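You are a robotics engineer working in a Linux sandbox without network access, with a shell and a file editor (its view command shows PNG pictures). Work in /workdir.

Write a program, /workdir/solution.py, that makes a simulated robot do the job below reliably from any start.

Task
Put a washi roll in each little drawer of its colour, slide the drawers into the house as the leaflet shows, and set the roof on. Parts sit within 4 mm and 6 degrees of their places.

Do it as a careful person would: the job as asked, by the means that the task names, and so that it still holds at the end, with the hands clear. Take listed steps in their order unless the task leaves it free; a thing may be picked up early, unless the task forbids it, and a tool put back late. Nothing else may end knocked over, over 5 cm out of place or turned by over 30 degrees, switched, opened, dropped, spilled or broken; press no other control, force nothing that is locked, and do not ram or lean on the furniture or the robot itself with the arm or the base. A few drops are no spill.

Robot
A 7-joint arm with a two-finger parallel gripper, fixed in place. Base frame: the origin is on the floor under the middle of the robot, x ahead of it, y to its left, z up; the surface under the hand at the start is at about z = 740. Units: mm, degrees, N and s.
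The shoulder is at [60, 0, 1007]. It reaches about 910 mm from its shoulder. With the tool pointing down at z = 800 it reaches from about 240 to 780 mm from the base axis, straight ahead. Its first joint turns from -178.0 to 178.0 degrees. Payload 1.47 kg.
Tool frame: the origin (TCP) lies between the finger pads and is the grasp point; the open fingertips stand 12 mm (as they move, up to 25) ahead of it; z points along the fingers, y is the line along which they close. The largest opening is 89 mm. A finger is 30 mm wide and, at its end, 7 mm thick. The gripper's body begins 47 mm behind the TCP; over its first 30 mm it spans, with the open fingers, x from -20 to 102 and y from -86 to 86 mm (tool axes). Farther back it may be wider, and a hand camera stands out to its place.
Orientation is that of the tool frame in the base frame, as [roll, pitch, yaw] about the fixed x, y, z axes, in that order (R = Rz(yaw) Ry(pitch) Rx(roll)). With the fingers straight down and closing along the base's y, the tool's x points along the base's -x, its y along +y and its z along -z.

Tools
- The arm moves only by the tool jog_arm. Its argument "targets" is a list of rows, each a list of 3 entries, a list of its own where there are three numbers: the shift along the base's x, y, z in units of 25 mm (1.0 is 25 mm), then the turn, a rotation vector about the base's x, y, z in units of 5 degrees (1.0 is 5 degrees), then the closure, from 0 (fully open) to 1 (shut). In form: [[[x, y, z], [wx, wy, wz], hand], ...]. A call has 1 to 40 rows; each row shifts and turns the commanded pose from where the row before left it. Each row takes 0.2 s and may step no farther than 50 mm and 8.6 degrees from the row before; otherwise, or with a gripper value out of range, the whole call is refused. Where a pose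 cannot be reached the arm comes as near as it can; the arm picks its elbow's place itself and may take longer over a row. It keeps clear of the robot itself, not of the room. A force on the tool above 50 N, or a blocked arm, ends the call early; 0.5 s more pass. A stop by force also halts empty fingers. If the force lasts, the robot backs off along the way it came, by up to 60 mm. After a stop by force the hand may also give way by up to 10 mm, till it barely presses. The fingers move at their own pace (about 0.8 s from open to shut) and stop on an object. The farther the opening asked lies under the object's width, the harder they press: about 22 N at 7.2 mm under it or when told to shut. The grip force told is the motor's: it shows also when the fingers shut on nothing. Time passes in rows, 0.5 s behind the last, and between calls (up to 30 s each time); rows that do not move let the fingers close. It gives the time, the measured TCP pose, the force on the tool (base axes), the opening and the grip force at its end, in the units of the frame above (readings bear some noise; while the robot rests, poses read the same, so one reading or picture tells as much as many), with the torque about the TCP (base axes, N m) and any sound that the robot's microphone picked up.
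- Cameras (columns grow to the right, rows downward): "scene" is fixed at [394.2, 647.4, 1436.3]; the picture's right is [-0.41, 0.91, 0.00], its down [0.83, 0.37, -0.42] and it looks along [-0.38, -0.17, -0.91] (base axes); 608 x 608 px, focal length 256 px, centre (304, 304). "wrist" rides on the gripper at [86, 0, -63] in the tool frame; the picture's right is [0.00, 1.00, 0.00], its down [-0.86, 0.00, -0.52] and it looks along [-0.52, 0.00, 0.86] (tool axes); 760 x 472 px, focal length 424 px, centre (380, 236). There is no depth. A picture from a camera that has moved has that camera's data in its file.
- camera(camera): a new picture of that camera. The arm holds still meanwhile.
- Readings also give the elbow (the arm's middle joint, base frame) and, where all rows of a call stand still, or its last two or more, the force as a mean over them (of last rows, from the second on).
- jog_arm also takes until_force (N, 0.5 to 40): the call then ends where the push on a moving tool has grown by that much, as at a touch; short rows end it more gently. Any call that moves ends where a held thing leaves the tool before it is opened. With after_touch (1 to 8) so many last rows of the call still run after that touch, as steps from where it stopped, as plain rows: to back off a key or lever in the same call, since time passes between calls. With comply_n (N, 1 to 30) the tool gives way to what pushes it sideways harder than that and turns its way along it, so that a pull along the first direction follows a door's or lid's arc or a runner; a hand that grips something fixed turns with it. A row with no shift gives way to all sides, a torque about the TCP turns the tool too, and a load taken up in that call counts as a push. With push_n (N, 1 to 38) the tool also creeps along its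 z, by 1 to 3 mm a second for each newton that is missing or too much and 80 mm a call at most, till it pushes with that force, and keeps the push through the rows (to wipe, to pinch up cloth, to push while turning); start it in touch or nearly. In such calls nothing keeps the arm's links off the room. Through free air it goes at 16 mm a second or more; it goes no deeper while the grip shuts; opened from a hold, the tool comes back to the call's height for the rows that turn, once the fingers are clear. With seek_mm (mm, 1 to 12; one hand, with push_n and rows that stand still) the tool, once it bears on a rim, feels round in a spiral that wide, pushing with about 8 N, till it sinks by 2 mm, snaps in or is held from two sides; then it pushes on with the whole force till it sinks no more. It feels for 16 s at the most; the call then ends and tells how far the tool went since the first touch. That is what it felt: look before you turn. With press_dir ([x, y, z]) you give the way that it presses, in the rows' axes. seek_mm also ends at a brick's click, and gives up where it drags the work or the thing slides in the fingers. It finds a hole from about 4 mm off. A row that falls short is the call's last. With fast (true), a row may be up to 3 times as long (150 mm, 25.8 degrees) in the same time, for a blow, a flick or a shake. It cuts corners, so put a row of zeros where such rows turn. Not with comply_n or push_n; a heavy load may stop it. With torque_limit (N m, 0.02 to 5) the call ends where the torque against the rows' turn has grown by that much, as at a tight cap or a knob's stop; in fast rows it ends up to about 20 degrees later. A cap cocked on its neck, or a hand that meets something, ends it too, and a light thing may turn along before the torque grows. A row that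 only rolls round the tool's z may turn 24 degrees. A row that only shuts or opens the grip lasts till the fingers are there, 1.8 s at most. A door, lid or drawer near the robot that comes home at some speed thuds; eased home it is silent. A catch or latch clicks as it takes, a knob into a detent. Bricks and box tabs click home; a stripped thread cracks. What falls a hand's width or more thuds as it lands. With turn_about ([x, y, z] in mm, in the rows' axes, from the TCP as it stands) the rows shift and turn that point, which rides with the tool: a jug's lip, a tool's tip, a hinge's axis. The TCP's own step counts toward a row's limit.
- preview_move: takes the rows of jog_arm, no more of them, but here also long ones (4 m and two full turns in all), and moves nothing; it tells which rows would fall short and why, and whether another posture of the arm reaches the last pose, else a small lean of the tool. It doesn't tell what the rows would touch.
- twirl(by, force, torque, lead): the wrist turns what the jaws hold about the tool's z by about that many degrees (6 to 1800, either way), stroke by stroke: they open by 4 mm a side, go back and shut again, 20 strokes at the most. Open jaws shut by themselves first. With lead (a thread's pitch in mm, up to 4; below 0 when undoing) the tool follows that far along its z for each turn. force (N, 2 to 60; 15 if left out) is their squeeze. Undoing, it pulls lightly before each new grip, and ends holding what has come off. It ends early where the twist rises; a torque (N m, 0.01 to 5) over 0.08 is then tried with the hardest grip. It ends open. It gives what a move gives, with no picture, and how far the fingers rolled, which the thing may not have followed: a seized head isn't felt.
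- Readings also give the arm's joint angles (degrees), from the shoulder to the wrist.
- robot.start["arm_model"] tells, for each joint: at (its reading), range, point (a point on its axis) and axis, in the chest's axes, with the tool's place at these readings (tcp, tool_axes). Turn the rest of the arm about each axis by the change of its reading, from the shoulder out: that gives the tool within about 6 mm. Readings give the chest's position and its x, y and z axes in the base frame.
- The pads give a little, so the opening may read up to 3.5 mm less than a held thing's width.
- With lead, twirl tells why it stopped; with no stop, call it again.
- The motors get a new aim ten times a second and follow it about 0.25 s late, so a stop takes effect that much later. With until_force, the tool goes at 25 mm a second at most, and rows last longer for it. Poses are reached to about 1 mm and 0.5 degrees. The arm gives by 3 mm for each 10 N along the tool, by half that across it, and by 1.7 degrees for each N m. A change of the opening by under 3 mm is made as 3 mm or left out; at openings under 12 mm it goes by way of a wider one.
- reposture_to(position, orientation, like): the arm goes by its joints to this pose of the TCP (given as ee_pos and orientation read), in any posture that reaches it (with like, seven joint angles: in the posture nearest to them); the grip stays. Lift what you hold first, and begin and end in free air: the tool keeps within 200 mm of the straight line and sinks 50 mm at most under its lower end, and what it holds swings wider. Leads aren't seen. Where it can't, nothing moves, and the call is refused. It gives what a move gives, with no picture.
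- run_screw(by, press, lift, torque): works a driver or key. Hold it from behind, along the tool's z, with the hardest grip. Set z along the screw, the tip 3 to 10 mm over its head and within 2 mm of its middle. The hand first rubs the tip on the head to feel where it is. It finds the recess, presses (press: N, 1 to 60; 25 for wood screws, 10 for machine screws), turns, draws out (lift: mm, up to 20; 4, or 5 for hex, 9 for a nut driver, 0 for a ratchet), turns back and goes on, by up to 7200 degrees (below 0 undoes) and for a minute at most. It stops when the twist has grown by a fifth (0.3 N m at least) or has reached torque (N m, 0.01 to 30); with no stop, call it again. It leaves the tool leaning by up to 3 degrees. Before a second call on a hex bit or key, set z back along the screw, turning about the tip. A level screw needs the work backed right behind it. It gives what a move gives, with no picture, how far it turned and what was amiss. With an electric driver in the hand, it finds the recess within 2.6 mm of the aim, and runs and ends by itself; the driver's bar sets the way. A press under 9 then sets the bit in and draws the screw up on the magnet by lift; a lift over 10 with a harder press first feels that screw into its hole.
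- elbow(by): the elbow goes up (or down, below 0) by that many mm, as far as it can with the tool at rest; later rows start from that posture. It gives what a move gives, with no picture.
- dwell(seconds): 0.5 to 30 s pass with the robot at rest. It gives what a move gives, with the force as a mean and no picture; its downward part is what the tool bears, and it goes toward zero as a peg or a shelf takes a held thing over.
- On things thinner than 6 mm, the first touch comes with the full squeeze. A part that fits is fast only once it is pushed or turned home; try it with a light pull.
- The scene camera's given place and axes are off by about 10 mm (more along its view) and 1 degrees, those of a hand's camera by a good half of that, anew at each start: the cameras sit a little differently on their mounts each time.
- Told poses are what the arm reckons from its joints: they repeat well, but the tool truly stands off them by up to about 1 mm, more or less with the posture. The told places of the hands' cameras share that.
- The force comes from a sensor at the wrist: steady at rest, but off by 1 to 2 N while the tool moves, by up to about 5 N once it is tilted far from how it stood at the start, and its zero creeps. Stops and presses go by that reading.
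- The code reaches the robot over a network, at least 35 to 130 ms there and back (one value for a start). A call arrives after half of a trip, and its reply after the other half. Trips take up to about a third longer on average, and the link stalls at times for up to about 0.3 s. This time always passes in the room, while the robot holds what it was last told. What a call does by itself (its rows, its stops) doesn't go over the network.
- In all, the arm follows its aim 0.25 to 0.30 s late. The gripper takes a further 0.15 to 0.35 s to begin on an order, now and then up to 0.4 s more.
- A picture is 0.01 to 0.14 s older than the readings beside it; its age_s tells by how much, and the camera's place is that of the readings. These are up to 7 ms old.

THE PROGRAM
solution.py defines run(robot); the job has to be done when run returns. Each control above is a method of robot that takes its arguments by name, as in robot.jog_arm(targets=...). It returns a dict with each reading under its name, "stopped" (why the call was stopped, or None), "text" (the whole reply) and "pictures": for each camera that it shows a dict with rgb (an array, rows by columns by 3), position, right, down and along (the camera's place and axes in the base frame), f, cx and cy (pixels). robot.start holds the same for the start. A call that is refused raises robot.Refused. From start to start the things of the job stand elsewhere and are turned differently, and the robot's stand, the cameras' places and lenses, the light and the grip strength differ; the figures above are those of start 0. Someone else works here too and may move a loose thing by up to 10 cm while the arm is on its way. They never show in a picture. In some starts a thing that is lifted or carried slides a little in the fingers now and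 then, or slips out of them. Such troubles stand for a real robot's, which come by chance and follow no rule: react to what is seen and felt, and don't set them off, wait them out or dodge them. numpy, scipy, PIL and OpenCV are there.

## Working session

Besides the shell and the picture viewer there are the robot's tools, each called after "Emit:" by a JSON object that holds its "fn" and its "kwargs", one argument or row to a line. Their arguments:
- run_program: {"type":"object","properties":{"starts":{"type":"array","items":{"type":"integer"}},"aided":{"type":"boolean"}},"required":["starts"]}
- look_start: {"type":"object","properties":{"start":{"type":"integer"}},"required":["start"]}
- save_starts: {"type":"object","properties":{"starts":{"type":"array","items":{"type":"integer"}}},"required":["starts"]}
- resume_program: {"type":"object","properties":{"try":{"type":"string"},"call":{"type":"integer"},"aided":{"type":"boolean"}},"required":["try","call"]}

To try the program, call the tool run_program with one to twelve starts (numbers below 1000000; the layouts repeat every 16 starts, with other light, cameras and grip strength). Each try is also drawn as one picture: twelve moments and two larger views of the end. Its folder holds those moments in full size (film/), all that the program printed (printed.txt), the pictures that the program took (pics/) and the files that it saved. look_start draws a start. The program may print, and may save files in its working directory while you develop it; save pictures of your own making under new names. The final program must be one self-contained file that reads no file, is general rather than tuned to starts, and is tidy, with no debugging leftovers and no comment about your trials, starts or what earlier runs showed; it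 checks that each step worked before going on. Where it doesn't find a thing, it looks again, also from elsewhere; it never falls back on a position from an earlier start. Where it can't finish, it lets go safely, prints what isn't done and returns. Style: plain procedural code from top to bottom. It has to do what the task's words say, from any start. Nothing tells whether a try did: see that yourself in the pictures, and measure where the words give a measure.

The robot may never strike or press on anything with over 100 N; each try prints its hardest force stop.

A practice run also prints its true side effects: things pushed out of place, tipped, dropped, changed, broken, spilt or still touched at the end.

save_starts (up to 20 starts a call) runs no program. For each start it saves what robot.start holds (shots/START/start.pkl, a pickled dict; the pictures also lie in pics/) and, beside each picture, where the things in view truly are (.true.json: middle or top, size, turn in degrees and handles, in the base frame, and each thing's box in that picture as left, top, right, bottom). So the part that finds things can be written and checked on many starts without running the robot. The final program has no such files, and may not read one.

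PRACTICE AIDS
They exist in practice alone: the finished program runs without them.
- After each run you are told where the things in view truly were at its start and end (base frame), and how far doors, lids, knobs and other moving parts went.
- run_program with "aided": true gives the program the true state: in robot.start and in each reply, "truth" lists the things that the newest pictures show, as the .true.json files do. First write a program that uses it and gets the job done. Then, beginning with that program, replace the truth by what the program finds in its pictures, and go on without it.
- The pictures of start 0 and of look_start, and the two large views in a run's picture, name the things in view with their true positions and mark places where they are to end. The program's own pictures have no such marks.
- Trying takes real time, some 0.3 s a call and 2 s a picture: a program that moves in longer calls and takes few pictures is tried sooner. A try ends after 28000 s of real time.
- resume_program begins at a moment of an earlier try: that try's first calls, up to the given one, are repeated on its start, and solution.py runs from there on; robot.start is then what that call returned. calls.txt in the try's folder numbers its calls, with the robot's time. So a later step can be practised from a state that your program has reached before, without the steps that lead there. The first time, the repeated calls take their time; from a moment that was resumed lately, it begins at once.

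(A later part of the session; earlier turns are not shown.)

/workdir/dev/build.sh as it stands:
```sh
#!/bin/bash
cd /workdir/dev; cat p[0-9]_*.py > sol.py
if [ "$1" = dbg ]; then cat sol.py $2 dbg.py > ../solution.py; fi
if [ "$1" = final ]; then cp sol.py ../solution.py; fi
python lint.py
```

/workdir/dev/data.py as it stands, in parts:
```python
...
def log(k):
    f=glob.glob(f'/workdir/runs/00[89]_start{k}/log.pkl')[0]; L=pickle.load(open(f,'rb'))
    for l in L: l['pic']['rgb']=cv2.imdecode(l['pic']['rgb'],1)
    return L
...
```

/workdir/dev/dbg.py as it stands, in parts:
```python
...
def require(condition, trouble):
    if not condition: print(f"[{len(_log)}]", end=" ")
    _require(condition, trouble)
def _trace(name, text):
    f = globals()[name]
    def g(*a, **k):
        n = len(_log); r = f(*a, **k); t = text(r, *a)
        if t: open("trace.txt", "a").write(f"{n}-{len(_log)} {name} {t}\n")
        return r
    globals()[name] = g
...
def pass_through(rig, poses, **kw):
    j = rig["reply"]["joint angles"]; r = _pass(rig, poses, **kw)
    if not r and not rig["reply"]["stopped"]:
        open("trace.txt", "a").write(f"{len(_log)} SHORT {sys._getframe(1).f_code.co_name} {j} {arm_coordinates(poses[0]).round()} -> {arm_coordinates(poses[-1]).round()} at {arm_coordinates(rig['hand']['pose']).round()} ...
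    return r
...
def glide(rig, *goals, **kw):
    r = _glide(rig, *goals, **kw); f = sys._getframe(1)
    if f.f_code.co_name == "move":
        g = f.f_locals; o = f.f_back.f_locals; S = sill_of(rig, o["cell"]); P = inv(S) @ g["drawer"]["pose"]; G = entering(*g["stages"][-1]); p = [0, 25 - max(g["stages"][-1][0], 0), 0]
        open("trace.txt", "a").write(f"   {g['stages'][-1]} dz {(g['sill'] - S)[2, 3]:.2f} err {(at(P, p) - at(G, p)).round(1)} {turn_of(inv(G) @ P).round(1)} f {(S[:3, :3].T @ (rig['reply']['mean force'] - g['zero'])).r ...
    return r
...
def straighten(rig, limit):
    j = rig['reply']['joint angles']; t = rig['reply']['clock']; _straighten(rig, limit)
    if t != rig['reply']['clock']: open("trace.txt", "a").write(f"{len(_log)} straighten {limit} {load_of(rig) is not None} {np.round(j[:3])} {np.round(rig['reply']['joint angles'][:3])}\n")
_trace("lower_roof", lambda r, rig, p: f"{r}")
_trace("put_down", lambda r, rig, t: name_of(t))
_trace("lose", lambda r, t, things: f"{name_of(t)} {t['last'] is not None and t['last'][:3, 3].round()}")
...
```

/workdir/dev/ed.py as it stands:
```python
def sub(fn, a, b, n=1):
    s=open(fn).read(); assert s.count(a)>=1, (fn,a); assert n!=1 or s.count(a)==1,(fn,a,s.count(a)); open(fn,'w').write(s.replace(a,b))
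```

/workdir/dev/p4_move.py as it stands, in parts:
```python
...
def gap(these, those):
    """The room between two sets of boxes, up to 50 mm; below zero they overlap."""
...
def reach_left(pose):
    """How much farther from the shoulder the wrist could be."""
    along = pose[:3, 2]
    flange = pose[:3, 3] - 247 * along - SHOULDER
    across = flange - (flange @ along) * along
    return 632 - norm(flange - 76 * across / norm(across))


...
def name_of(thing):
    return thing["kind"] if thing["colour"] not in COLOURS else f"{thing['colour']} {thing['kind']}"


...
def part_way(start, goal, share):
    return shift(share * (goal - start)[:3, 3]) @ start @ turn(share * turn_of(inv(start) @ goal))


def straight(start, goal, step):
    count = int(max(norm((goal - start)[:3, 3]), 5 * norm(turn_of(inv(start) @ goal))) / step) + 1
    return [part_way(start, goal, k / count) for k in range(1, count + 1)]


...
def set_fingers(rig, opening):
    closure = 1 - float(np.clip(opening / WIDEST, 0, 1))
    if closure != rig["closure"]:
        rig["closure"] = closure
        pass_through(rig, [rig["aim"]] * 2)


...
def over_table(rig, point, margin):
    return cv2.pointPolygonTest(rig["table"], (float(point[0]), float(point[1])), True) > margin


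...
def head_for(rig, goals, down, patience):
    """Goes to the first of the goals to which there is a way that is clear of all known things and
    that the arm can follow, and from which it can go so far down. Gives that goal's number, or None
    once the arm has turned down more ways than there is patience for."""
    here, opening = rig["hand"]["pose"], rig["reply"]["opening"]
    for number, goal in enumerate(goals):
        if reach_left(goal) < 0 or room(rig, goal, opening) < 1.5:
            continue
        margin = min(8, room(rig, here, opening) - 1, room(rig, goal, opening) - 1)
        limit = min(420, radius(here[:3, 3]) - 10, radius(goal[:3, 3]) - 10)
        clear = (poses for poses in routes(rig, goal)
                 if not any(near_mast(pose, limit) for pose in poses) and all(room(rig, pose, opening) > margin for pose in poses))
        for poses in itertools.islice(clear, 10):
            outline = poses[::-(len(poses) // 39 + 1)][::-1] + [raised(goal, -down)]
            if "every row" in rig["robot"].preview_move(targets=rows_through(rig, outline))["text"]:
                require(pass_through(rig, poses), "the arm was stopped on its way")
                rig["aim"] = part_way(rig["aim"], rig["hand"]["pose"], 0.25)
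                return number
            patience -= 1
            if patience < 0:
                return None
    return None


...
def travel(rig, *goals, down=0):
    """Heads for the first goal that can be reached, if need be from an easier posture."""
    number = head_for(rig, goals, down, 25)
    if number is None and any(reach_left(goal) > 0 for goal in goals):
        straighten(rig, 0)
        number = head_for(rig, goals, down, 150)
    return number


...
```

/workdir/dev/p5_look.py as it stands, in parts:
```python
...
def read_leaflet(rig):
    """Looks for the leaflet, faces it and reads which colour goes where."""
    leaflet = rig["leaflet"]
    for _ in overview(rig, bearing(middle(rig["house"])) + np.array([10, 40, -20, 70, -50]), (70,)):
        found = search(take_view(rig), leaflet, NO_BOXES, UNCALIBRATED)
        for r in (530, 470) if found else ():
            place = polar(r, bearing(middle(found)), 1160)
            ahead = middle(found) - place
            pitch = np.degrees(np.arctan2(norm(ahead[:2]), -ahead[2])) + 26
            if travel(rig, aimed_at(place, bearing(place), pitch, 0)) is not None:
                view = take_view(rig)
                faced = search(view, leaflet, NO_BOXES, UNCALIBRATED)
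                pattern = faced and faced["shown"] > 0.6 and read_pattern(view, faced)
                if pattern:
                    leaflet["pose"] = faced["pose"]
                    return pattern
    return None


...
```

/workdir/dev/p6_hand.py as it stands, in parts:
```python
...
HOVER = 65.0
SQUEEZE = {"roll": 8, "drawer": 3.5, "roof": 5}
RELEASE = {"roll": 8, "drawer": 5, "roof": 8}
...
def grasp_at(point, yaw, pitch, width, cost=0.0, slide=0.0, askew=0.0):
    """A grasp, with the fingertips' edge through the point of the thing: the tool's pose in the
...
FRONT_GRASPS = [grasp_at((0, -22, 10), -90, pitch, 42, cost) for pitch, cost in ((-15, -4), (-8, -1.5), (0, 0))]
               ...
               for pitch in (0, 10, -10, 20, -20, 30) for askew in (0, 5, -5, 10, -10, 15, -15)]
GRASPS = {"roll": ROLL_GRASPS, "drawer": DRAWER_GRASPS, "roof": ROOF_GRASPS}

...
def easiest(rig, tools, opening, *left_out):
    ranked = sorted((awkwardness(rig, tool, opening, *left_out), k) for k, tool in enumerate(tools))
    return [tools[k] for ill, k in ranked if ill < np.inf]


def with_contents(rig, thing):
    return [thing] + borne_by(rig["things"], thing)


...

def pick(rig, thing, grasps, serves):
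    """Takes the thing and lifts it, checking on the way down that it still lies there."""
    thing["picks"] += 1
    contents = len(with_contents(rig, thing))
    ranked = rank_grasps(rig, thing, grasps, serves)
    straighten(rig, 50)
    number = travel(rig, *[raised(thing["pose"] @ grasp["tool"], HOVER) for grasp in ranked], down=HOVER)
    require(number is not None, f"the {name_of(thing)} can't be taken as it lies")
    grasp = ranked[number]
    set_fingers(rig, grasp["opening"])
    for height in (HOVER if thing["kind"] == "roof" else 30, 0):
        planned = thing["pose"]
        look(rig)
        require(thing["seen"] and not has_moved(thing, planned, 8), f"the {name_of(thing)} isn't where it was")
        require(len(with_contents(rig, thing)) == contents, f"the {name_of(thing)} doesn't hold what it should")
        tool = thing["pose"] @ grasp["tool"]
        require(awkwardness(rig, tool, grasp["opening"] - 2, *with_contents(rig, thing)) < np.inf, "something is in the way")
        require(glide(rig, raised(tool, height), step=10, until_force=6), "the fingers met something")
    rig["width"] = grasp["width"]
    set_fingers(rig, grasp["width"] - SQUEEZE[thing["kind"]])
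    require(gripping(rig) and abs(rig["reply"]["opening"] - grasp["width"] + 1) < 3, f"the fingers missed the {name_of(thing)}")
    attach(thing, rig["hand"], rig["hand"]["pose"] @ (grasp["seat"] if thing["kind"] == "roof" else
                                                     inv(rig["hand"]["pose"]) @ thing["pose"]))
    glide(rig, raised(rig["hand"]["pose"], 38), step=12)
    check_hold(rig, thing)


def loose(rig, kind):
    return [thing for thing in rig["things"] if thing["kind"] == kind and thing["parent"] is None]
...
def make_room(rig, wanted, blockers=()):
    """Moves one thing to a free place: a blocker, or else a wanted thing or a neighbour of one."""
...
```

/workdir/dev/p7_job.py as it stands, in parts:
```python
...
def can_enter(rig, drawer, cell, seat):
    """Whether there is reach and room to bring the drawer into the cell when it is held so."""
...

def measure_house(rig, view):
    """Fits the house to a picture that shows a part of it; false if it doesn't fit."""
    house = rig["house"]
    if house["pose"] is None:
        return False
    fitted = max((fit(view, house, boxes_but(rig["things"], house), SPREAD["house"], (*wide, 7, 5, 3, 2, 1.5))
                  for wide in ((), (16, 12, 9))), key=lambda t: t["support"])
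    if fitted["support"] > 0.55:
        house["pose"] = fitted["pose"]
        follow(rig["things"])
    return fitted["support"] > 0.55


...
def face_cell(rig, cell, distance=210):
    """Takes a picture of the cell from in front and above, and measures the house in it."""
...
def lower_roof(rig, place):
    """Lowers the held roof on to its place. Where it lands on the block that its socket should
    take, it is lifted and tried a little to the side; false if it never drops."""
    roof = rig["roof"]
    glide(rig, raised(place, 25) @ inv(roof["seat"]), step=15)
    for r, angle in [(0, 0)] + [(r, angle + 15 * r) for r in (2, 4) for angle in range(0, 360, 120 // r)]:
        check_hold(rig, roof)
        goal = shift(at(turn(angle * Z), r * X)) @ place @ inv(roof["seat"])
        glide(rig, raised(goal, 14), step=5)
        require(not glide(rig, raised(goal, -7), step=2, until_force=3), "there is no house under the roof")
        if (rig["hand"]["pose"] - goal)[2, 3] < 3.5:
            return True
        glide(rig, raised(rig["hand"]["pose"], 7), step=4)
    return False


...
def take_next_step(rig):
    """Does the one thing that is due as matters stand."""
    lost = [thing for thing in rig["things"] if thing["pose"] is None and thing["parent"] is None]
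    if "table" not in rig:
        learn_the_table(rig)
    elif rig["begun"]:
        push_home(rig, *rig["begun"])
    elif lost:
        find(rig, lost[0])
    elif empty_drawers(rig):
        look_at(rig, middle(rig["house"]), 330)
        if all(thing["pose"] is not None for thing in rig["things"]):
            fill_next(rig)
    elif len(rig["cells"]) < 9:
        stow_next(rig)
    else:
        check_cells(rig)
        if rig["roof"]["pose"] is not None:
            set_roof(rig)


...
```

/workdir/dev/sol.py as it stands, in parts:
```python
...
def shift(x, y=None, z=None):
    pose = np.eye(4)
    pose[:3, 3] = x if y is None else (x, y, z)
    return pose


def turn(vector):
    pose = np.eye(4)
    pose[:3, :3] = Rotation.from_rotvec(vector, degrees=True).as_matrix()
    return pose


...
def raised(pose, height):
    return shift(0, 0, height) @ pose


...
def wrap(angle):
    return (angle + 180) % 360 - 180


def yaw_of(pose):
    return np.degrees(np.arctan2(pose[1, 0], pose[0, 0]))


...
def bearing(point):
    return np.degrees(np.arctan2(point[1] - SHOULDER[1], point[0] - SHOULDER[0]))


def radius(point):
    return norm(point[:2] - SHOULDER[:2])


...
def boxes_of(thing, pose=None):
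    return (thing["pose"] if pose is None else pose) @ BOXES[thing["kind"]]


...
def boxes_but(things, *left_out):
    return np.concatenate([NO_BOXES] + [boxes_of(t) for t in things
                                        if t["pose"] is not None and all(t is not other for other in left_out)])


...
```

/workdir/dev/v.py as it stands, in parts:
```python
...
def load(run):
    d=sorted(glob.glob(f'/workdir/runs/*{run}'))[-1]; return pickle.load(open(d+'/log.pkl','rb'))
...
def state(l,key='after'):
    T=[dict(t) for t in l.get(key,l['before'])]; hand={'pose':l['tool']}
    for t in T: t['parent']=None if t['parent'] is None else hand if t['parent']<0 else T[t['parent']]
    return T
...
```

Emit:
{"fn": "resume_program", "kwargs": {
  "try": "027_start77",
  "call": 588
}}

```text
start 77: the program ran to its end; ended at 1110 s after 34 calls; force stops 0; side effects: chest roof is still touched; picture: runs/028_start77/film.png
truly, at the start (base frame, mm): drawer house middle [186.0, 488.0, 789.0], turned 59.0 degrees; teal matchbox tray middle [-211.0, 408.0, 756.0], turned -21.0 degrees; teal washi roll middle [405.0, 503.0, 753.0], turned 105.0 degrees; yellow matchbox tray middle [-32.0, 315.0, 757.0], turned 48.0 degrees; yellow washi roll middle [566.0, 289.0, 751.0], turned -150.0 degrees; pink matchbox tray middle [-50.0, 551.0, 757.0], turned 3.0 degrees; pink washi roll middle [403.0, 291.0, 751.0], turned 153.0 degrees; yellow matchbox tray middle [-130.0, 356.0, 757.0], turned -172.0 degrees; yellow washi roll middle [342.0, 406.0, 753.0], turned -60.0 degrees; pink washi roll middle [585.0, 375.0, 753.0], turned -61.0 degrees; teal matchbox tray middle [28.0, 521.0, 757.0], turned -55.0 degrees; teal washi roll middle [346.0, 341.0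, 753.0], turned 161.0 degrees; pink matchbox tray middle [-45.0, 457.0, 757.0], turned 3.0 degrees; pink washi roll middle [609.0, 448.0, 753.0], turned -106.0 degrees; teal matchbox tray middle [30.0, 406.0, 757.0], turned -97.0 degrees; teal washi roll middle [410.0, 388.0, 753.0], turned 72.0 degrees
truly, at the end (base frame, mm): drawer house middle [170.0, 492.0, 789.0], turned 61.0 degrees; yellow matchbox tray middle [198.0, 528.0, 815.0], turned 61.0 degrees; card roof middle [172.0, 493.0, 869.0], turned 61.0 degrees; drawer house parts board middle [-65.0, 456.0, 743.0], turned 3.0 degrees; drawer house leaflet middle [229.0, 794.0, 873.0], turned 8.0 degrees; drawer house parts board middle [465.0, 449.0, 743.0], turned -1.0 degrees
0 -2 [-0.2 -1.6 88.9] f[0.1 0.2 0.7] m[-0.02  0.06  0.01] [ 0.3 -1.6 88.5] f[ 0.4 -0.   0.6] m[ 0.01 -0.02  0.05]
0 0 [-0.5 -0.4 88.7] f[ 0.6 -0.   0.8] m[-0.05  0.02 -0.02] [ 0.3 -0.4 88.6] f[-0.2 -0.3  1.3] m[ 0.   -0.04 -0.  ]
0 1 [-0.3  0.5 88.6] f[ 0.  -0.4  1.2] m[-0.02  0.07  0.  ] [ 0.   1.  88.5] f[-0.  -0.4  0.9] m[-0.03  0.03  0.  ]
0 2 [ 0.1  2.  88.8] f[-0.7  0.2  2.1] m[-0.01 -0.03 -0.  ] [ 0.6  2.1 88.6] f[0.2 0.  1.5] m[-0.05  0.01 -0.02]
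0 3 [-0.9  2.7 88.6] f[0.4 0.1 1. ] m[-0.03 -0.04 -0.01] [-0.7  3.3 88.6] f[ 0.8 -0.2  0.8] m[0.02 0.03 0.  ]
-1 2 [-0.6  2.1 88.5] f[0.9 0.3 1. ] m[0. 0. 0.] [-0.5  2.1 88.4] f[-0.2  0.1  1.8] m[ 0.01 -0.03 -0.01]
1 2 [ 0.4  2.2 96.2] f[0.1 0.3 1.5] m[ 0.02  0.08 -0.01] [ 2.1  1.8 93.1] f[0.5 0.4 1. ] m[ 0.01  0.   -0.  ]
0 0 [-1.1  0.5 98.8] f[0.1 0.2 0.1] m[-0.03  0.05 -0.01] [ 0.1  0.1 91.9] f[-0.2  0.7 -0.5] m[0. 0. 0.]
pictures 1 real 51
```

```bash
cd /workdir/dev; python - <<'EOF'
from ed import sub
sub('p7_job.py','''    for r, angle in [(0, 0)] + [(r, angle + 15 * r) for r in (2, 4) for angle in range(0, 360, 120 // r)]:''','''    for r, angle in [(0, 0)] + [(r, angle) for r in (2, 4) for angle in range(90, 450, 120 // r)]:''')
sub('p7_job.py','step=2, until_force=3), "there is no house','step=2, until_force=8), "there is no house')
sub('p7_job.py','[2, 3] < 3.5:\n            return True','[2, 3] < 4.8:\n            return True')
sub('p5_look.py','np.array([10, 40, -20, 70, -50]), (70,))','np.array([5, 30, -20, 55, -45]), (70, 56))')
sub('p4_move.py','''                require(pass_through(rig, poses), "the arm was stopped on its way")
                rig["aim"] = part_way(rig["aim"], rig["hand"]["pose"], 0.25)
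                return number
''','''                arrived = pass_through(rig, poses)
                require(not rig["reply"]["stopped"], "the arm was stopped on its way")
                rig["aim"] = part_way(rig["aim"], rig["hand"]["pose"], 0.25)
                return number if arrived else None
''')
sub('p4_move.py','''Gives that goal's number, or None
    once the arm has turned down more ways than there is patience for."""''','''Gives that goal's number, or None
    if the arm falls short or has turned down more ways than there is patience for."""''')
sub('p4_move.py','''    number = head_for(rig, goals, down, 25)
    if number is None and any(reach_left(goal) > 0 for goal in goals):
        straighten(rig, 0)
        number = head_for(rig, goals, down, 150)
    return number
''','''    for attempt in range(4):
        if attempt == 2:
            straighten(rig, 0)
        start = rig["aim"]
        number = head_for(rig, goals, down, 25 if attempt < 2 else 150)
        if number is not None or not any(reach_left(goal) > 0 for goal in goals):
            return number
    return None
'''.replace('''        start = rig["aim"]\n''',''))
# house shifting
sub('p6_hand.py','SQUEEZE = {"roll": 8, "drawer": 3.5, "roof": 5}','SQUEEZE = {"roll": 8, "drawer": 3.5, "roof": 5, "house": 3.5}')
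sub('p6_hand.py','GRASPS = {"roll"','HOUSE_GRASPS = [grasp_at(83 * Z, yaw, pitch, 52.4) for yaw in (0, 180) for pitch in (0, 12, -12)]\nGRASPS = {"roll"')
sub('p6_hand.py','''def pick(rig, thing, grasps, serves):
    """Takes the thing and lifts it, checking on the way down that it still lies there."""''','''def grip(rig, thing, grasps, serves):
    """Closes the fingers on the thing, checking on the way down that it still lies there."""''')
sub('p6_hand.py','(HOVER if thing["kind"] == "roof" else 30, 0)','(30 if thing["kind"] in ("roll", "drawer") else HOVER, 0)')
sub('p6_hand.py','''f"the fingers missed the {name_of(thing)}")
''','''f"the fingers missed the {name_of(thing)}")
    return grasp


def pick(rig, thing, grasps, serves):
    """Takes the thing, lifts it and measures how it sits."""
    grasp = grip(rig, thing, grasps, serves)
''')
sub('p7_job.py','''def measure_house(rig, view):''','''def cells_in_reach(rig, pose):
    """Whether a drawer could be brought into each open cell if the house stood so, with no parts in the way."""
    house = dict(rig["house"], pose=pose)
    bare = dict(rig, house=house, things=[rig["leaflet"], house])
    return all(any(can_enter(bare, {"kind": "drawer"}, cell, grasp["seat"]) for grasp in FRONT_GRASPS)
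               for cell in rig["pattern"] if cell not in rig["cells"])


def shift_house(rig):
    """Draws the house over the table, by as little as will do, to where the arm can get at its cells."""
    house, here = rig["house"], rig["house"]["pose"]
    others = boxes_but(rig["things"], *with_contents(rig, house))
    steps = range(-105, 106, 15)
    moves = sorted(itertools.product(steps, steps, (0, 10, -10, 20, -20)), key=lambda move: norm(np.multiply(move, (1, 1, 1.5))))
    poses = (shift(x, y, 0) @ here @ turn(yaw * Z) for x, y, yaw in moves)
    handy = (pose for pose in poses if over_table(rig, pose[:3, 3], 30) and cells_in_reach(rig, pose @ shift(0, -15, 0))
             and cells_in_reach(rig, pose) and all(gap(boxes_of(house, on), others) > 4 for on in straight(here, pose, 15)))
    goal = next(itertools.islice(handy, 5 * house["moves"], None), None)
    if goal is None:
        make_room(rig, [house])
        return
    grip(rig, house, HOUSE_GRASPS, lambda seat: easiest(rig, [goal @ inv(seat)], 62, *with_contents(rig, house)))
    house["moves"] += 1
    seat = inv(rig["hand"]["pose"]) @ house["pose"]
    glide(rig, raised(goal @ inv(seat), 1), step=4, until_force=7)
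    set_fingers(rig, rig["width"] + 9)
    house.update(pose=raised(rig["hand"]["pose"] @ seat, -1), distance=np.inf)
    glide(rig, raised(rig["hand"]["pose"], 50))
    face_cell(rig, (1, 1), 250)


def measure_house(rig, view):''')
sub('p7_job.py','''    elif len(rig["cells"]) < 9:
''','''    elif not cells_in_reach(rig, rig["house"]["pose"]):
        shift_house(rig)
    elif len(rig["cells"]) < 9:
''')
sub('dbg.py','_trace("put_down"','_trace("shift_house", lambda r, rig: f"{rig[\'house\'][\'pose\'][:3, 3].round(1)} {yaw_of(rig[\'house\'][\'pose\']):.1f}")\n_trace("put_down"')
EOF
./build.sh; grep -n "^def travel" -A12 p4_move.py; cat > g1.py <<'EOF'
from v import *; import time
PAT={(r,c):1 for r in range(3) for c in range(3)}
for d in sorted(glob.glob('/workdir/runs/02[347]*')):
    L=pickle.load(open(d+'/log.pkl','rb'))
    if len(L)<16: continue
    T=state(L[-1] if '85' in d[-2:] else L[16]); rig=dict(things=T,leaflet=T[0],house=T[1],roof=T[2],pattern=PAT,cells={})
    h=T[1]; bare=dict(rig,things=T[:2]); t=time.time()
    s=' '.join(''.join(str(int(can_enter(bare,{'kind':'drawer'},c,g['seat']))) for g in FRONT_GRASPS) for c in PAT)
    print(d[-11:],round(radius(h['pose'][:3,3])),round(wrap(yaw_of(h['pose'])-90-bearing(h['pose'][:3,3]))),s,round(time.time()-t,2))
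EOF
python g1.py
```

```text
246:def travel(rig, *goals, down=0):
247-    """Heads for the first goal that can be reached, if need be from an easier posture."""
248-    for attempt in range(4):
249-        if attempt == 2:
250-            straighten(rig, 0)
251-        number = head_for(rig, goals, down, 25 if attempt < 2 else 150)
252-        if number is not None or not any(reach_left(goal) > 0 for goal in goals):
253-            return number
254-    return None
255-
256-
257-def aimed_at(target, yaw, pitch, distance):
258-    """The tool's pose from which the camera sees the target in the middle of its picture."""
023_start49 566 143 111 111 111 111 111 111 111 111 111 0.08
023_start54 468 67 111 111 111 111 111 111 111 111 111 0.09
024_start64 611 162 111 111 111 111 111 111 111 111 111 0.09
024_start66 514 79 111 111 111 111 111 111 111 111 111 0.09
024_start67 576 106 111 111 111 111 111 111 111 111 111 0.1
024_start68 475 -24 111 111 111 111 111 111 111 111 111 0.12
024_start69 442 17 111 111 111 111 111 111 111 111 111 0.11
024_start71 570 49 001 011 111 001 011 111 001 011 111 0.17
024_start72 505 -41 111 111 111 111 111 111 111 111 011 0.08
024_start73 568 179 111 111 111 111 111 111 111 111 111 0.09
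027_start74 531 41 011 111 111 011 111 111 011 111 111 0.08
027_start76 470 -115 111 111 111 111 111 111 111 111 111 0.09
027_start77 505 -106 111 111 111 111 111 111 111 111 111 0.09
027_start78 493 5 111 111 111 111 111 111 011 111 111 0.08
027_start79 613 35 000 000 001 000 000 001 000 000 000 0.01
027_start83 576 107 111 111 111 111 111 111 111 111 111 0.11
027_start85 484 9 001 000 000 111 001 000 111 011 001 0.17
```

```bash
cd /workdir/dev && ls && cat build.sh && wc -l p*.py && cat p1_geo.py p2_fit.py
```

```text
b_rep.py
b_roof.py
base.py
build.sh
c1.py
d1.py
data.py
dbg.py
e1.py
ed.py
f1.py
g.py
g1.py
h.py
he1.pkl
he9.pkl
j.py
lay.py
lint.py
m1.py
m2.py
m3.py
m4.py
m5.py
m_scene0.png
m_scene1.png
m_scene2.png
m_scene3.png
m_wrist0.png
m_wrist1.png
meas.py
mk.py
mont.py
mounts.pkl
o_002_wrist.png
o_004_wrist.png
o_006_wrist.png
o_009_wrist.png
o_011_wrist.png
o_013_wrist.png
o_014_wrist.png
o_016_wrist.png
o_018_wrist.png
o_020_wrist.png
o_024_wrist.png
o_026_wrist.png
o_029_wrist.png
o_031_wrist.png
o_034_wrist.png
old
old2
old3
p1_geo.py
p2_fit.py
p3_find.py
p4_move.py
p5_look.py
p6_hand.py
p7_job.py
q1.py
r1.py
s1.py
s2.py
sol.py
t.png
t1.png
t1.py
t10.py
t11.py
t12.py
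t13.py
t2.png
t2.py
t3.py
t4.py
t5.py
t6.py
t7.py
t8.py
t9.py
tile.py
v.py
vis.py
why.py
x1.pkl
x_arm.py
x_entry.py
x_grip.py
x_q.py
x_res.py
#!/bin/bash
cd /workdir/dev; cat p[0-9]_*.py > sol.py
if [ "$1" = dbg ]; then cat sol.py $2 dbg.py > ../solution.py; fi
if [ "$1" = final ]; then cp sol.py ../solution.py; fi
python lint.py
  205 p1_geo.py
  154 p2_fit.py
  251 p3_find.py
  261 p4_move.py
  115 p5_look.py
  186 p6_hand.py
  385 p7_job.py
 1557 total
"""Put a washi roll into each drawer, slide the drawers into the house, set the roof on.

Everything is found with the wrist camera, by fitting edge models of the parts to its pictures.
Poses are 4 x 4 matrices in the base frame (mm, degrees). A part's origin is the middle of its
foot, and its front faces its own -y.
"""
import contextlib
import itertools

import cv2
import numpy as np
from numpy.linalg import inv, norm
from scipy.spatial.transform import Rotation

TABLE = 740.0
SHOULDER = np.array([60.0, 0.0, 1007.0])
COLOURS = ("teal", "yellow", "pink")
X, Y, Z = np.eye(3)


# ---------------------------------------------------------------- poses

def shift(x, y=None, z=None):
    pose = np.eye(4)
    pose[:3, 3] = x if y is None else (x, y, z)
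    return pose


def turn(vector):
    pose = np.eye(4)
    pose[:3, :3] = Rotation.from_rotvec(vector, degrees=True).as_matrix()
    return pose


def turn_of(pose):
    return Rotation.from_matrix(pose[:3, :3]).as_rotvec(degrees=True)


def raised(pose, height):
    return shift(0, 0, height) @ pose


def at(pose, points):
    return np.asarray(points) @ pose[:3, :3].T + pose[:3, 3]


def wrap(angle):
    return (angle + 180) % 360 - 180


def yaw_of(pose):
    return np.degrees(np.arctan2(pose[1, 0], pose[0, 0]))


def lean_of(pose):
    return np.degrees(np.arccos(np.clip(pose[2, 2], -1, 1)))


def bearing(point):
    return np.degrees(np.arctan2(point[1] - SHOULDER[1], point[0] - SHOULDER[0]))


def radius(point):
    return norm(point[:2] - SHOULDER[:2])


def polar(r, angle, z):
    a = np.radians(angle)
    return np.array([SHOULDER[0] + r * np.cos(a), SHOULDER[1] + r * np.sin(a), z])


def pointing_down(yaw, pitch=0.0):
    """Tool turn with the camera's side towards yaw and the fingers swung that way by pitch."""
    return turn(yaw * Z) @ turn(180 * X) @ turn(pitch * Y)


# ---------------------------------------------------------------- models of the parts

BRIGHT = np.array([0.33, 0.33, 0.33])
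NONE = np.zeros(3)
TINT = {"teal": np.array([-1.0, 0.5, 0.5]), "yellow": np.array([0.4, 0.6, -1.0]),
        "pink": np.array([0.6, -1.0, 0.4]), "red": np.array([1.0, -0.7, -0.3]),
        "cream": np.array([-0.4, 0.3, 0.6])}
CELL_PITCH = (45.2, 25.2)
CELL_FLOOR = 14.0
HOUSE_FACE = -26.2
HOUSE_TOP = 89.6
SHEET = shift(0, 0, 7) @ turn(60 * X)


def edge(a, b, face, other, outline, inner, step):
    """Rows of: point, direction into its face, the normals of that face and of the one beyond,
    and the colour change expected towards the face at an outline and within the part."""
    a, b = np.array(a, float), np.array(b, float)
    count = max(1, round(norm(b - a) / step))
    inward = np.cross(face, b - a) / norm(b - a)
    margin = 0.25 if count > 1 else 0
    return [[a + (b - a) * (k + 0.5 + margin) / (count + 2 * margin), inward, face, other, outline, inner]
            for k in range(count)]


def marking(corners, face, change, step):
    """The border of a patch on a face; the corners run anticlockwise round it."""
    return [row for a, b in zip(corners, np.roll(corners, -1, 0))
            for row in edge(a, b, face, face, NONE, change, step)]


def prism(corners, height, top, side, step, rim=BRIGHT):
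    """The edges of an upright convex prism."""
    rows, up = [], height * Z
    sides = np.roll(corners, -1, 0) - corners
    out = np.cross(sides, Z) / norm(sides, axis=1, keepdims=True)
    for i, (a, b) in enumerate(zip(corners, corners + sides)):
        rows += edge(a + up, b + up, Z, out[i], top, rim, step)
        rows += edge(b + up, a + up, out[i], Z, side, NONE, step)
        rows += edge(a, b, out[i], -Z, side, NONE, step)
        rows += edge(a + up, a, out[i], out[i - 1], side, NONE, step)
        rows += edge(b, b + up, out[i], out[(i + 1) % len(out)], side, NONE, step)
    return rows


def oblong(x, y, z):
    return np.array([[-x, -y, z], [x, -y, z], [x, y, z], [-x, y, z]], float)


def circle(r, z):
    a = np.arange(32) * np.pi / 16
    return np.column_stack([np.cos(a), np.sin(a), 0 * a]) * r / np.cos(np.pi / 32) + z * Z


def drawer_edges(colour):
    tint = TINT[colour]
    return prism(oblong(21, 25, 0), 22, tint, tint, 3) + marking(oblong(19, 23, 22), Z, -BRIGHT, 3)


def core_edges(colour):
    """The white ring that a roll's core shows on top."""
    return marking(circle(10.5, 15), Z, BRIGHT - TINT[colour], 3) + marking(circle(8.8, 15), Z, -BRIGHT, 3)


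def roll_edges(colour):
    return prism(circle(15, 0), 15, TINT[colour], TINT[colour], 3) + core_edges(colour)


def house_edges():
    rows = prism(oblong(68.8, 26.2, CELL_FLOOR), HOUSE_TOP - CELL_FLOOR, TINT["cream"], NONE, 4)
    for a, b in zip(oblong(68.8, 26.2, 0), np.roll(oblong(68.8, 26.2, 0), -1, 0)):
        out = np.cross(b - a, Z) / norm(b - a)
        rows += edge(a, b, out, -Z, TINT["red"], NONE, 4)
        if out[1] > -0.5:
            rows += edge(b + CELL_FLOOR * Z, a + CELL_FLOOR * Z, out, out, NONE, TINT["red"], 4)
    for row, column in itertools.product(range(3), range(3)):
        cell = shift((column - 1) * CELL_PITCH[0], HOUSE_FACE, CELL_FLOOR + row * CELL_PITCH[1] + 11.6)
        corners = at(cell @ turn(90 * X), oblong(21.6, 11.6, 0))
        for a, b in zip(corners[1:], np.roll(corners, -1, 0)[1:]):
            rows += edge(a, b, -Y, -Y, NONE, -BRIGHT, 3)
    return rows


def roof_edges():
    rows = []
    for end in (np.eye(4), turn(180 * Z)):
        eave, far_eave, far_ridge, ridge = at(end, [[76.8, -28.6, 0], [76.8, 28.6, 0], [0, 28.6, 51.5], [0, -28.6, 51.5]])
        slope, back_slope, gable = at(end, [[0.557, 0, 0.83], [-0.557, 0, 0.83], -Y])
        for a, b, other, inner in ((eave, far_eave, -Z, NONE), (far_eave, far_ridge, -gable, TINT["red"]),
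                                   (far_ridge, ridge, back_slope, NONE), (ridge, eave, gable, TINT["red"])):
            rows += edge(a, b, slope, other, TINT["red"], inner, 4)
    return rows


def leaflet_edges():
    corners, face = at(SHEET @ shift(0, 148.5, 0), oblong(210, 148.5, 0)), SHEET[:3, 2]
    return [row for a, b in zip(corners, np.roll(corners, -1, 0))
            for row in edge(a, b, face, -face, TINT["cream"], NONE, 12)]


def box(x0, x1, y0, y1, z0, z1):
    """A box as the matrix that maps the cube from -1 to 1 onto it."""
    low, high = np.array([x0, y0, z0]), np.array([x1, y1, z1])
    return shift((low + high) / 2) @ np.diag([*((high - low) / 2), 1])


EDGES = {("house", "cream"): house_edges(), ("roof", "red"): roof_edges(), ("leaflet", "cream"): leaflet_edges(),
         **{(kind, colour): edges(colour) for colour in COLOURS
            for kind, edges in (("drawer", drawer_edges), ("roll", roll_edges), ("core", core_edges))}}
EDGES = {name: np.array(rows) for name, rows in EDGES.items()}
BOXES = {"drawer": np.array([box(-21, 21, -25, 25, 0, 22), box(-5.5, 5.5, -36, -25, 5.5, 16.5)]),
         "roll": np.array([turn(a * Z) @ box(-14.5, 14.5, -4, 4, 0, 15) for a in (0, 45, 90, 135)]),
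         "house": np.array([box(-68.8, 68.8, -26.2, 26.2, 0, HOUSE_TOP), box(-44, 44, -23.5, 23.5, HOUSE_TOP, 97.7)]),
         "roof": np.array([turn(a * Z) @ shift(0, 0, 51.5) @ turn(33.85 * Y) @ box(0, 92, -28.6, 28.6, -4, -0.5)
                           for a in (0, 180)] + [box(-36, 36, -28.6, 28.6, 0, 26)]),
         "leaflet": np.array([SHEET @ box(-210, 210, 0, 297, -6, 0), box(-210, 210, 0, 195, 0, 4)])}
NO_BOXES = BOXES["core"] = np.zeros((0, 4, 4))
WALLS = np.array([turn(a * Z) @ wall for a in (0, 180) for wall in (box(19, 21, -25, 25, 0, 22), box(-21, 21, 23, 25, 0, 22))])
MIDDLE = {"drawer": 11 * Z, "roll": 7.5 * Z, "core": 15 * Z, "house": 50 * Z, "roof": 22 * Z, "leaflet": at(SHEET, 148 * Y)}


def middle(thing):
    return at(thing["pose"], MIDDLE[thing["kind"]])


def boxes_of(thing, pose=None):
    return (thing["pose"] if pose is None else pose) @ BOXES[thing["kind"]]


# ---------------------------------------------------------------- fitting models to pictures

def camera_pose(picture):
    pose = shift(picture["position"])
    pose[:3, :3] = Rotation.from_matrix(np.column_stack([picture[axis] for axis in ("right", "down", "along")])).as_matrix()
    return pose


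def make_view(picture, told, mount, fingers):
    """A picture with its camera's pose and the boxes of the fingers in front of it."""
    rgb = cv2.GaussianBlur(picture["rgb"].astype(np.float32), (0, 0), 0.7)
    return {"rgb": rgb, "log": np.log(rgb + 12), "told": told, "pose": told @ mount, "fingers": fingers,
            "f": picture["f"], "centre": np.array([picture["cx"], picture["cy"]]) - 0.5}


def in_picture(view, uv):
    return (np.abs(uv - view["centre"]) < view["centre"] - 3).all(-1)


def pixels(view, points):
    """Where points of the base frame lie in the picture."""
    q = at(inv(view["pose"]), points)
    return np.where(q[..., 2:] > 20, view["centre"] + view["f"] * q[..., :2] / np.maximum(q[..., 2:], 20), -99.0)


def sample(image, uv):
    """The image's values at the pixels uv (any shape), zero outside it."""
    flat = np.zeros(((uv[..., 0].size // 512 + 1) * 512, 2), np.float32)
    flat[:uv[..., 0].size] = uv.reshape(-1, 2)
    values = cv2.remap(image, flat.reshape(-1, 512, 2), None, cv2.INTER_LINEAR)
    return values.reshape(len(flat), -1)[:uv[..., 0].size].reshape(uv.shape[:-1] + image.shape[2:])


def in_sight(view, points, boxes):
    """Which points show in the picture, hidden neither by the fingers nor by these boxes."""
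    shown = in_picture(view, pixels(view, points))
    if not shown.any():
        return shown
    for unit in inv(np.concatenate([boxes, view["fingers"]])):
        start = at(unit, points)
        ray = at(unit, view["pose"][:3, 3]) - start + 1e-9
        size = 1 - 0.2 * norm(unit[:3, :3], axis=1)
        enter, leave = np.sort([(-size - start) / ray, (size - start) / ray], axis=0)
        shown &= np.minimum(leave.min(1), 1) < np.maximum(enter.max(1), 0)
    return shown


def facing_edges(view, thing):
    """The thing's edge points on faces that the camera sees, and the colour change due at each."""
    rows = EDGES[thing["kind"], thing["colour"]]
    to_eye = at(inv(thing["pose"]), view["pose"][:3, 3]) - rows[:, 0]
    to_eye /= norm(to_eye, axis=1, keepdims=True)
    change = np.where(((to_eye * rows[:, 3]).sum(1) < 0)[:, None], rows[:, 4], rows[:, 5])
    keep = ((to_eye * rows[:, 2]).sum(1) > 0.05) & change.any(1)
    return rows[keep], change[keep]


def match_edges(view, thing, others, reach):
    """Pairs the thing's visible edge points with the picture's edges within reach (pixels).
    Gives the points, their normals in the picture, how far off the edge is, and which have one."""
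    pose = thing["pose"]
    rows, change = facing_edges(view, thing)
    keep = in_sight(view, at(pose, rows[:, 0]), np.concatenate([boxes_of(thing), others]))
    rows, change = rows[keep], change[keep]
    points = at(pose, rows[:, 0])
    uv = pixels(view, points)
    along = pixels(view, at(pose, rows[:, 0] + np.cross(rows[:, 1], rows[:, 2]))) - uv
    along /= norm(along, axis=1, keepdims=True) + 1e-9
    across = along[:, ::-1] * (1, -1)
    steps = np.arange(-reach - 1, reach + 1.1, 0.5)
    lines = uv[:, None] + steps[:, None] * across[:, None]
    profile = np.mean([sample(view["rgb"], lines + k * along[:, None]) for k in (-1, 0, 1)], axis=0)
    slope = norm(profile[:, 2:] - profile[:, :-2], axis=2)
    key = (np.log(profile + 12) * change[:, None]).sum(2)
    key, steps = (key[:, 2:] - key[:, :-2])[:, 1:-1], steps[2:-2]
    before, here, after = slope[:, :-2], slope[:, 1:-1], slope[:, 2:]
    peak = (here > before) & (here >= after) & (here > 1.5 + 0.02 * profile[:, 2:-2].mean(2)) & (key > 0.015)
    merit = np.where(peak, np.sqrt(np.abs(key)) * np.exp(-(steps / reach) ** 2), 0)
    best = np.arange(len(points)), merit.argmax(1)
    bend = np.minimum(before[best] - 2 * here[best] + after[best], -1e-6)
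    return points, across, steps[best[1]] + 0.25 * (before[best] - after[best]) / bend, merit.any(1)


def pixel_rates(view, points, across):
    """How fast the points move along their normals in the picture as they move in the base frame."""
    q = at(inv(view["pose"]), points)
    rates = np.column_stack([across, -(across * q[:, :2]).sum(1) / q[:, 2]]) * view["f"] / q[:, 2:]
    return rates @ view["pose"][:3, :3].T


def pose_rates(frame, points, rates):
    """The same for a shift and a turn of the points about this frame, in its axes."""
    rates = rates @ frame[:3, :3]
    return np.column_stack([rates, np.radians(np.cross(at(inv(frame), points), rates))])


def robust_step(rates, offsets, blur, strayed, spread, reach):
    """A least-squares step that discounts stray edges and is held by what is known beforehand."""
    step, stiffness = np.zeros(len(spread)), 1 / np.square(spread)
    for _ in range(4):
        weight = 1 / (1 + ((offsets - rates @ step) / (0.25 * reach)) ** 2) / (0.4 * blur) ** 2
        step = np.linalg.solve(rates.T * weight @ rates + np.diag(stiffness),
                               rates.T @ (weight * offsets) - stiffness * strayed)
    return step


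def support(view, thing, others):
    """The share of the thing's visible edge points that lie on the picture's edges, and the share
    of its edge points that are visible."""
    offsets, found = match_edges(view, thing, others, 2)[2:]
    return (np.sum(found / (1 + (offsets / 0.9) ** 4)) / max(len(found), 25),
            len(found) / max(len(facing_edges(view, thing)[0]), 1))


def fit(view, thing, others, spread, reaches=(7, 5, 3, 2, 1.5)):
    """The thing, moved till its edges lie on the picture's; spread tells how far each of its six
    coordinates may be off."""
    centre = shift(MIDDLE[thing["kind"]])
    fitted, strayed = dict(thing), np.zeros(6)
    for reach in reaches:
        points, across, offsets, found = match_edges(view, fitted, others, reach)
        rates = pose_rates(fitted["pose"] @ centre, points, pixel_rates(view, points, across))
        step = robust_step(rates[found], offsets[found], reach, strayed, spread, reach)
        fitted["pose"] = fitted["pose"] @ centre @ shift(step[:3]) @ turn(step[3:]) @ inv(centre)
        strayed += step
    fitted["support"], fitted["shown"] = support(view, fitted, others)
    return fitted


def fit_mount(views, house, mount):
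    """The camera's offset from its told place that makes all views agree on one house.
    Each view may also be off a little by itself, as the arm is in each posture. Gives the offset,
    the house's pose and each view's support."""
    house, slips = dict(house), np.zeros((len(views), 3))
    spread = np.r_[30, 30, 1.5, 0.05, 0.05, 10, 10, 10, 10, 1.5, 1.5, 1.5, np.full(slips.size, 0.15)]
    strayed = np.r_[np.zeros(6), mount[:3, 3], turn_of(mount), slips.ravel()]
    for reach in (36, 30, 24, 20, 16, 12, 9, 7, 5, 4, 3, 2, 1.5, 1.5):
        all_rates, all_offsets = [], []
        for view, own in zip(views, np.eye(len(views))):
            view = dict(view, pose=shift(own @ slips) @ view["told"] @ mount)
            points, across, offsets, found = match_edges(view, house, NO_BOXES, reach)
            rates = pixel_rates(view, points, across)
            all_rates.append(np.hstack([pose_rates(house["pose"], points, rates),
                                        -pose_rates(view["pose"], points, rates), -np.kron(own, rates)])[found])
            all_offsets.append(offsets[found])
        step = robust_step(np.vstack(all_rates), np.concatenate(all_offsets), reach, strayed, spread, reach)
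        house["pose"] = house["pose"] @ shift(step[:3]) @ turn(step[3:6])
        mount = mount @ shift(step[6:9]) @ turn(step[9:12])
        slips += step[12:].reshape(-1, 3)
        strayed += step
    return mount, house["pose"], [support(dict(view, pose=shift(slip) @ view["told"] @ mount), house, NO_BOXES)[0]
                                  for view, slip in zip(views, slips)]
```

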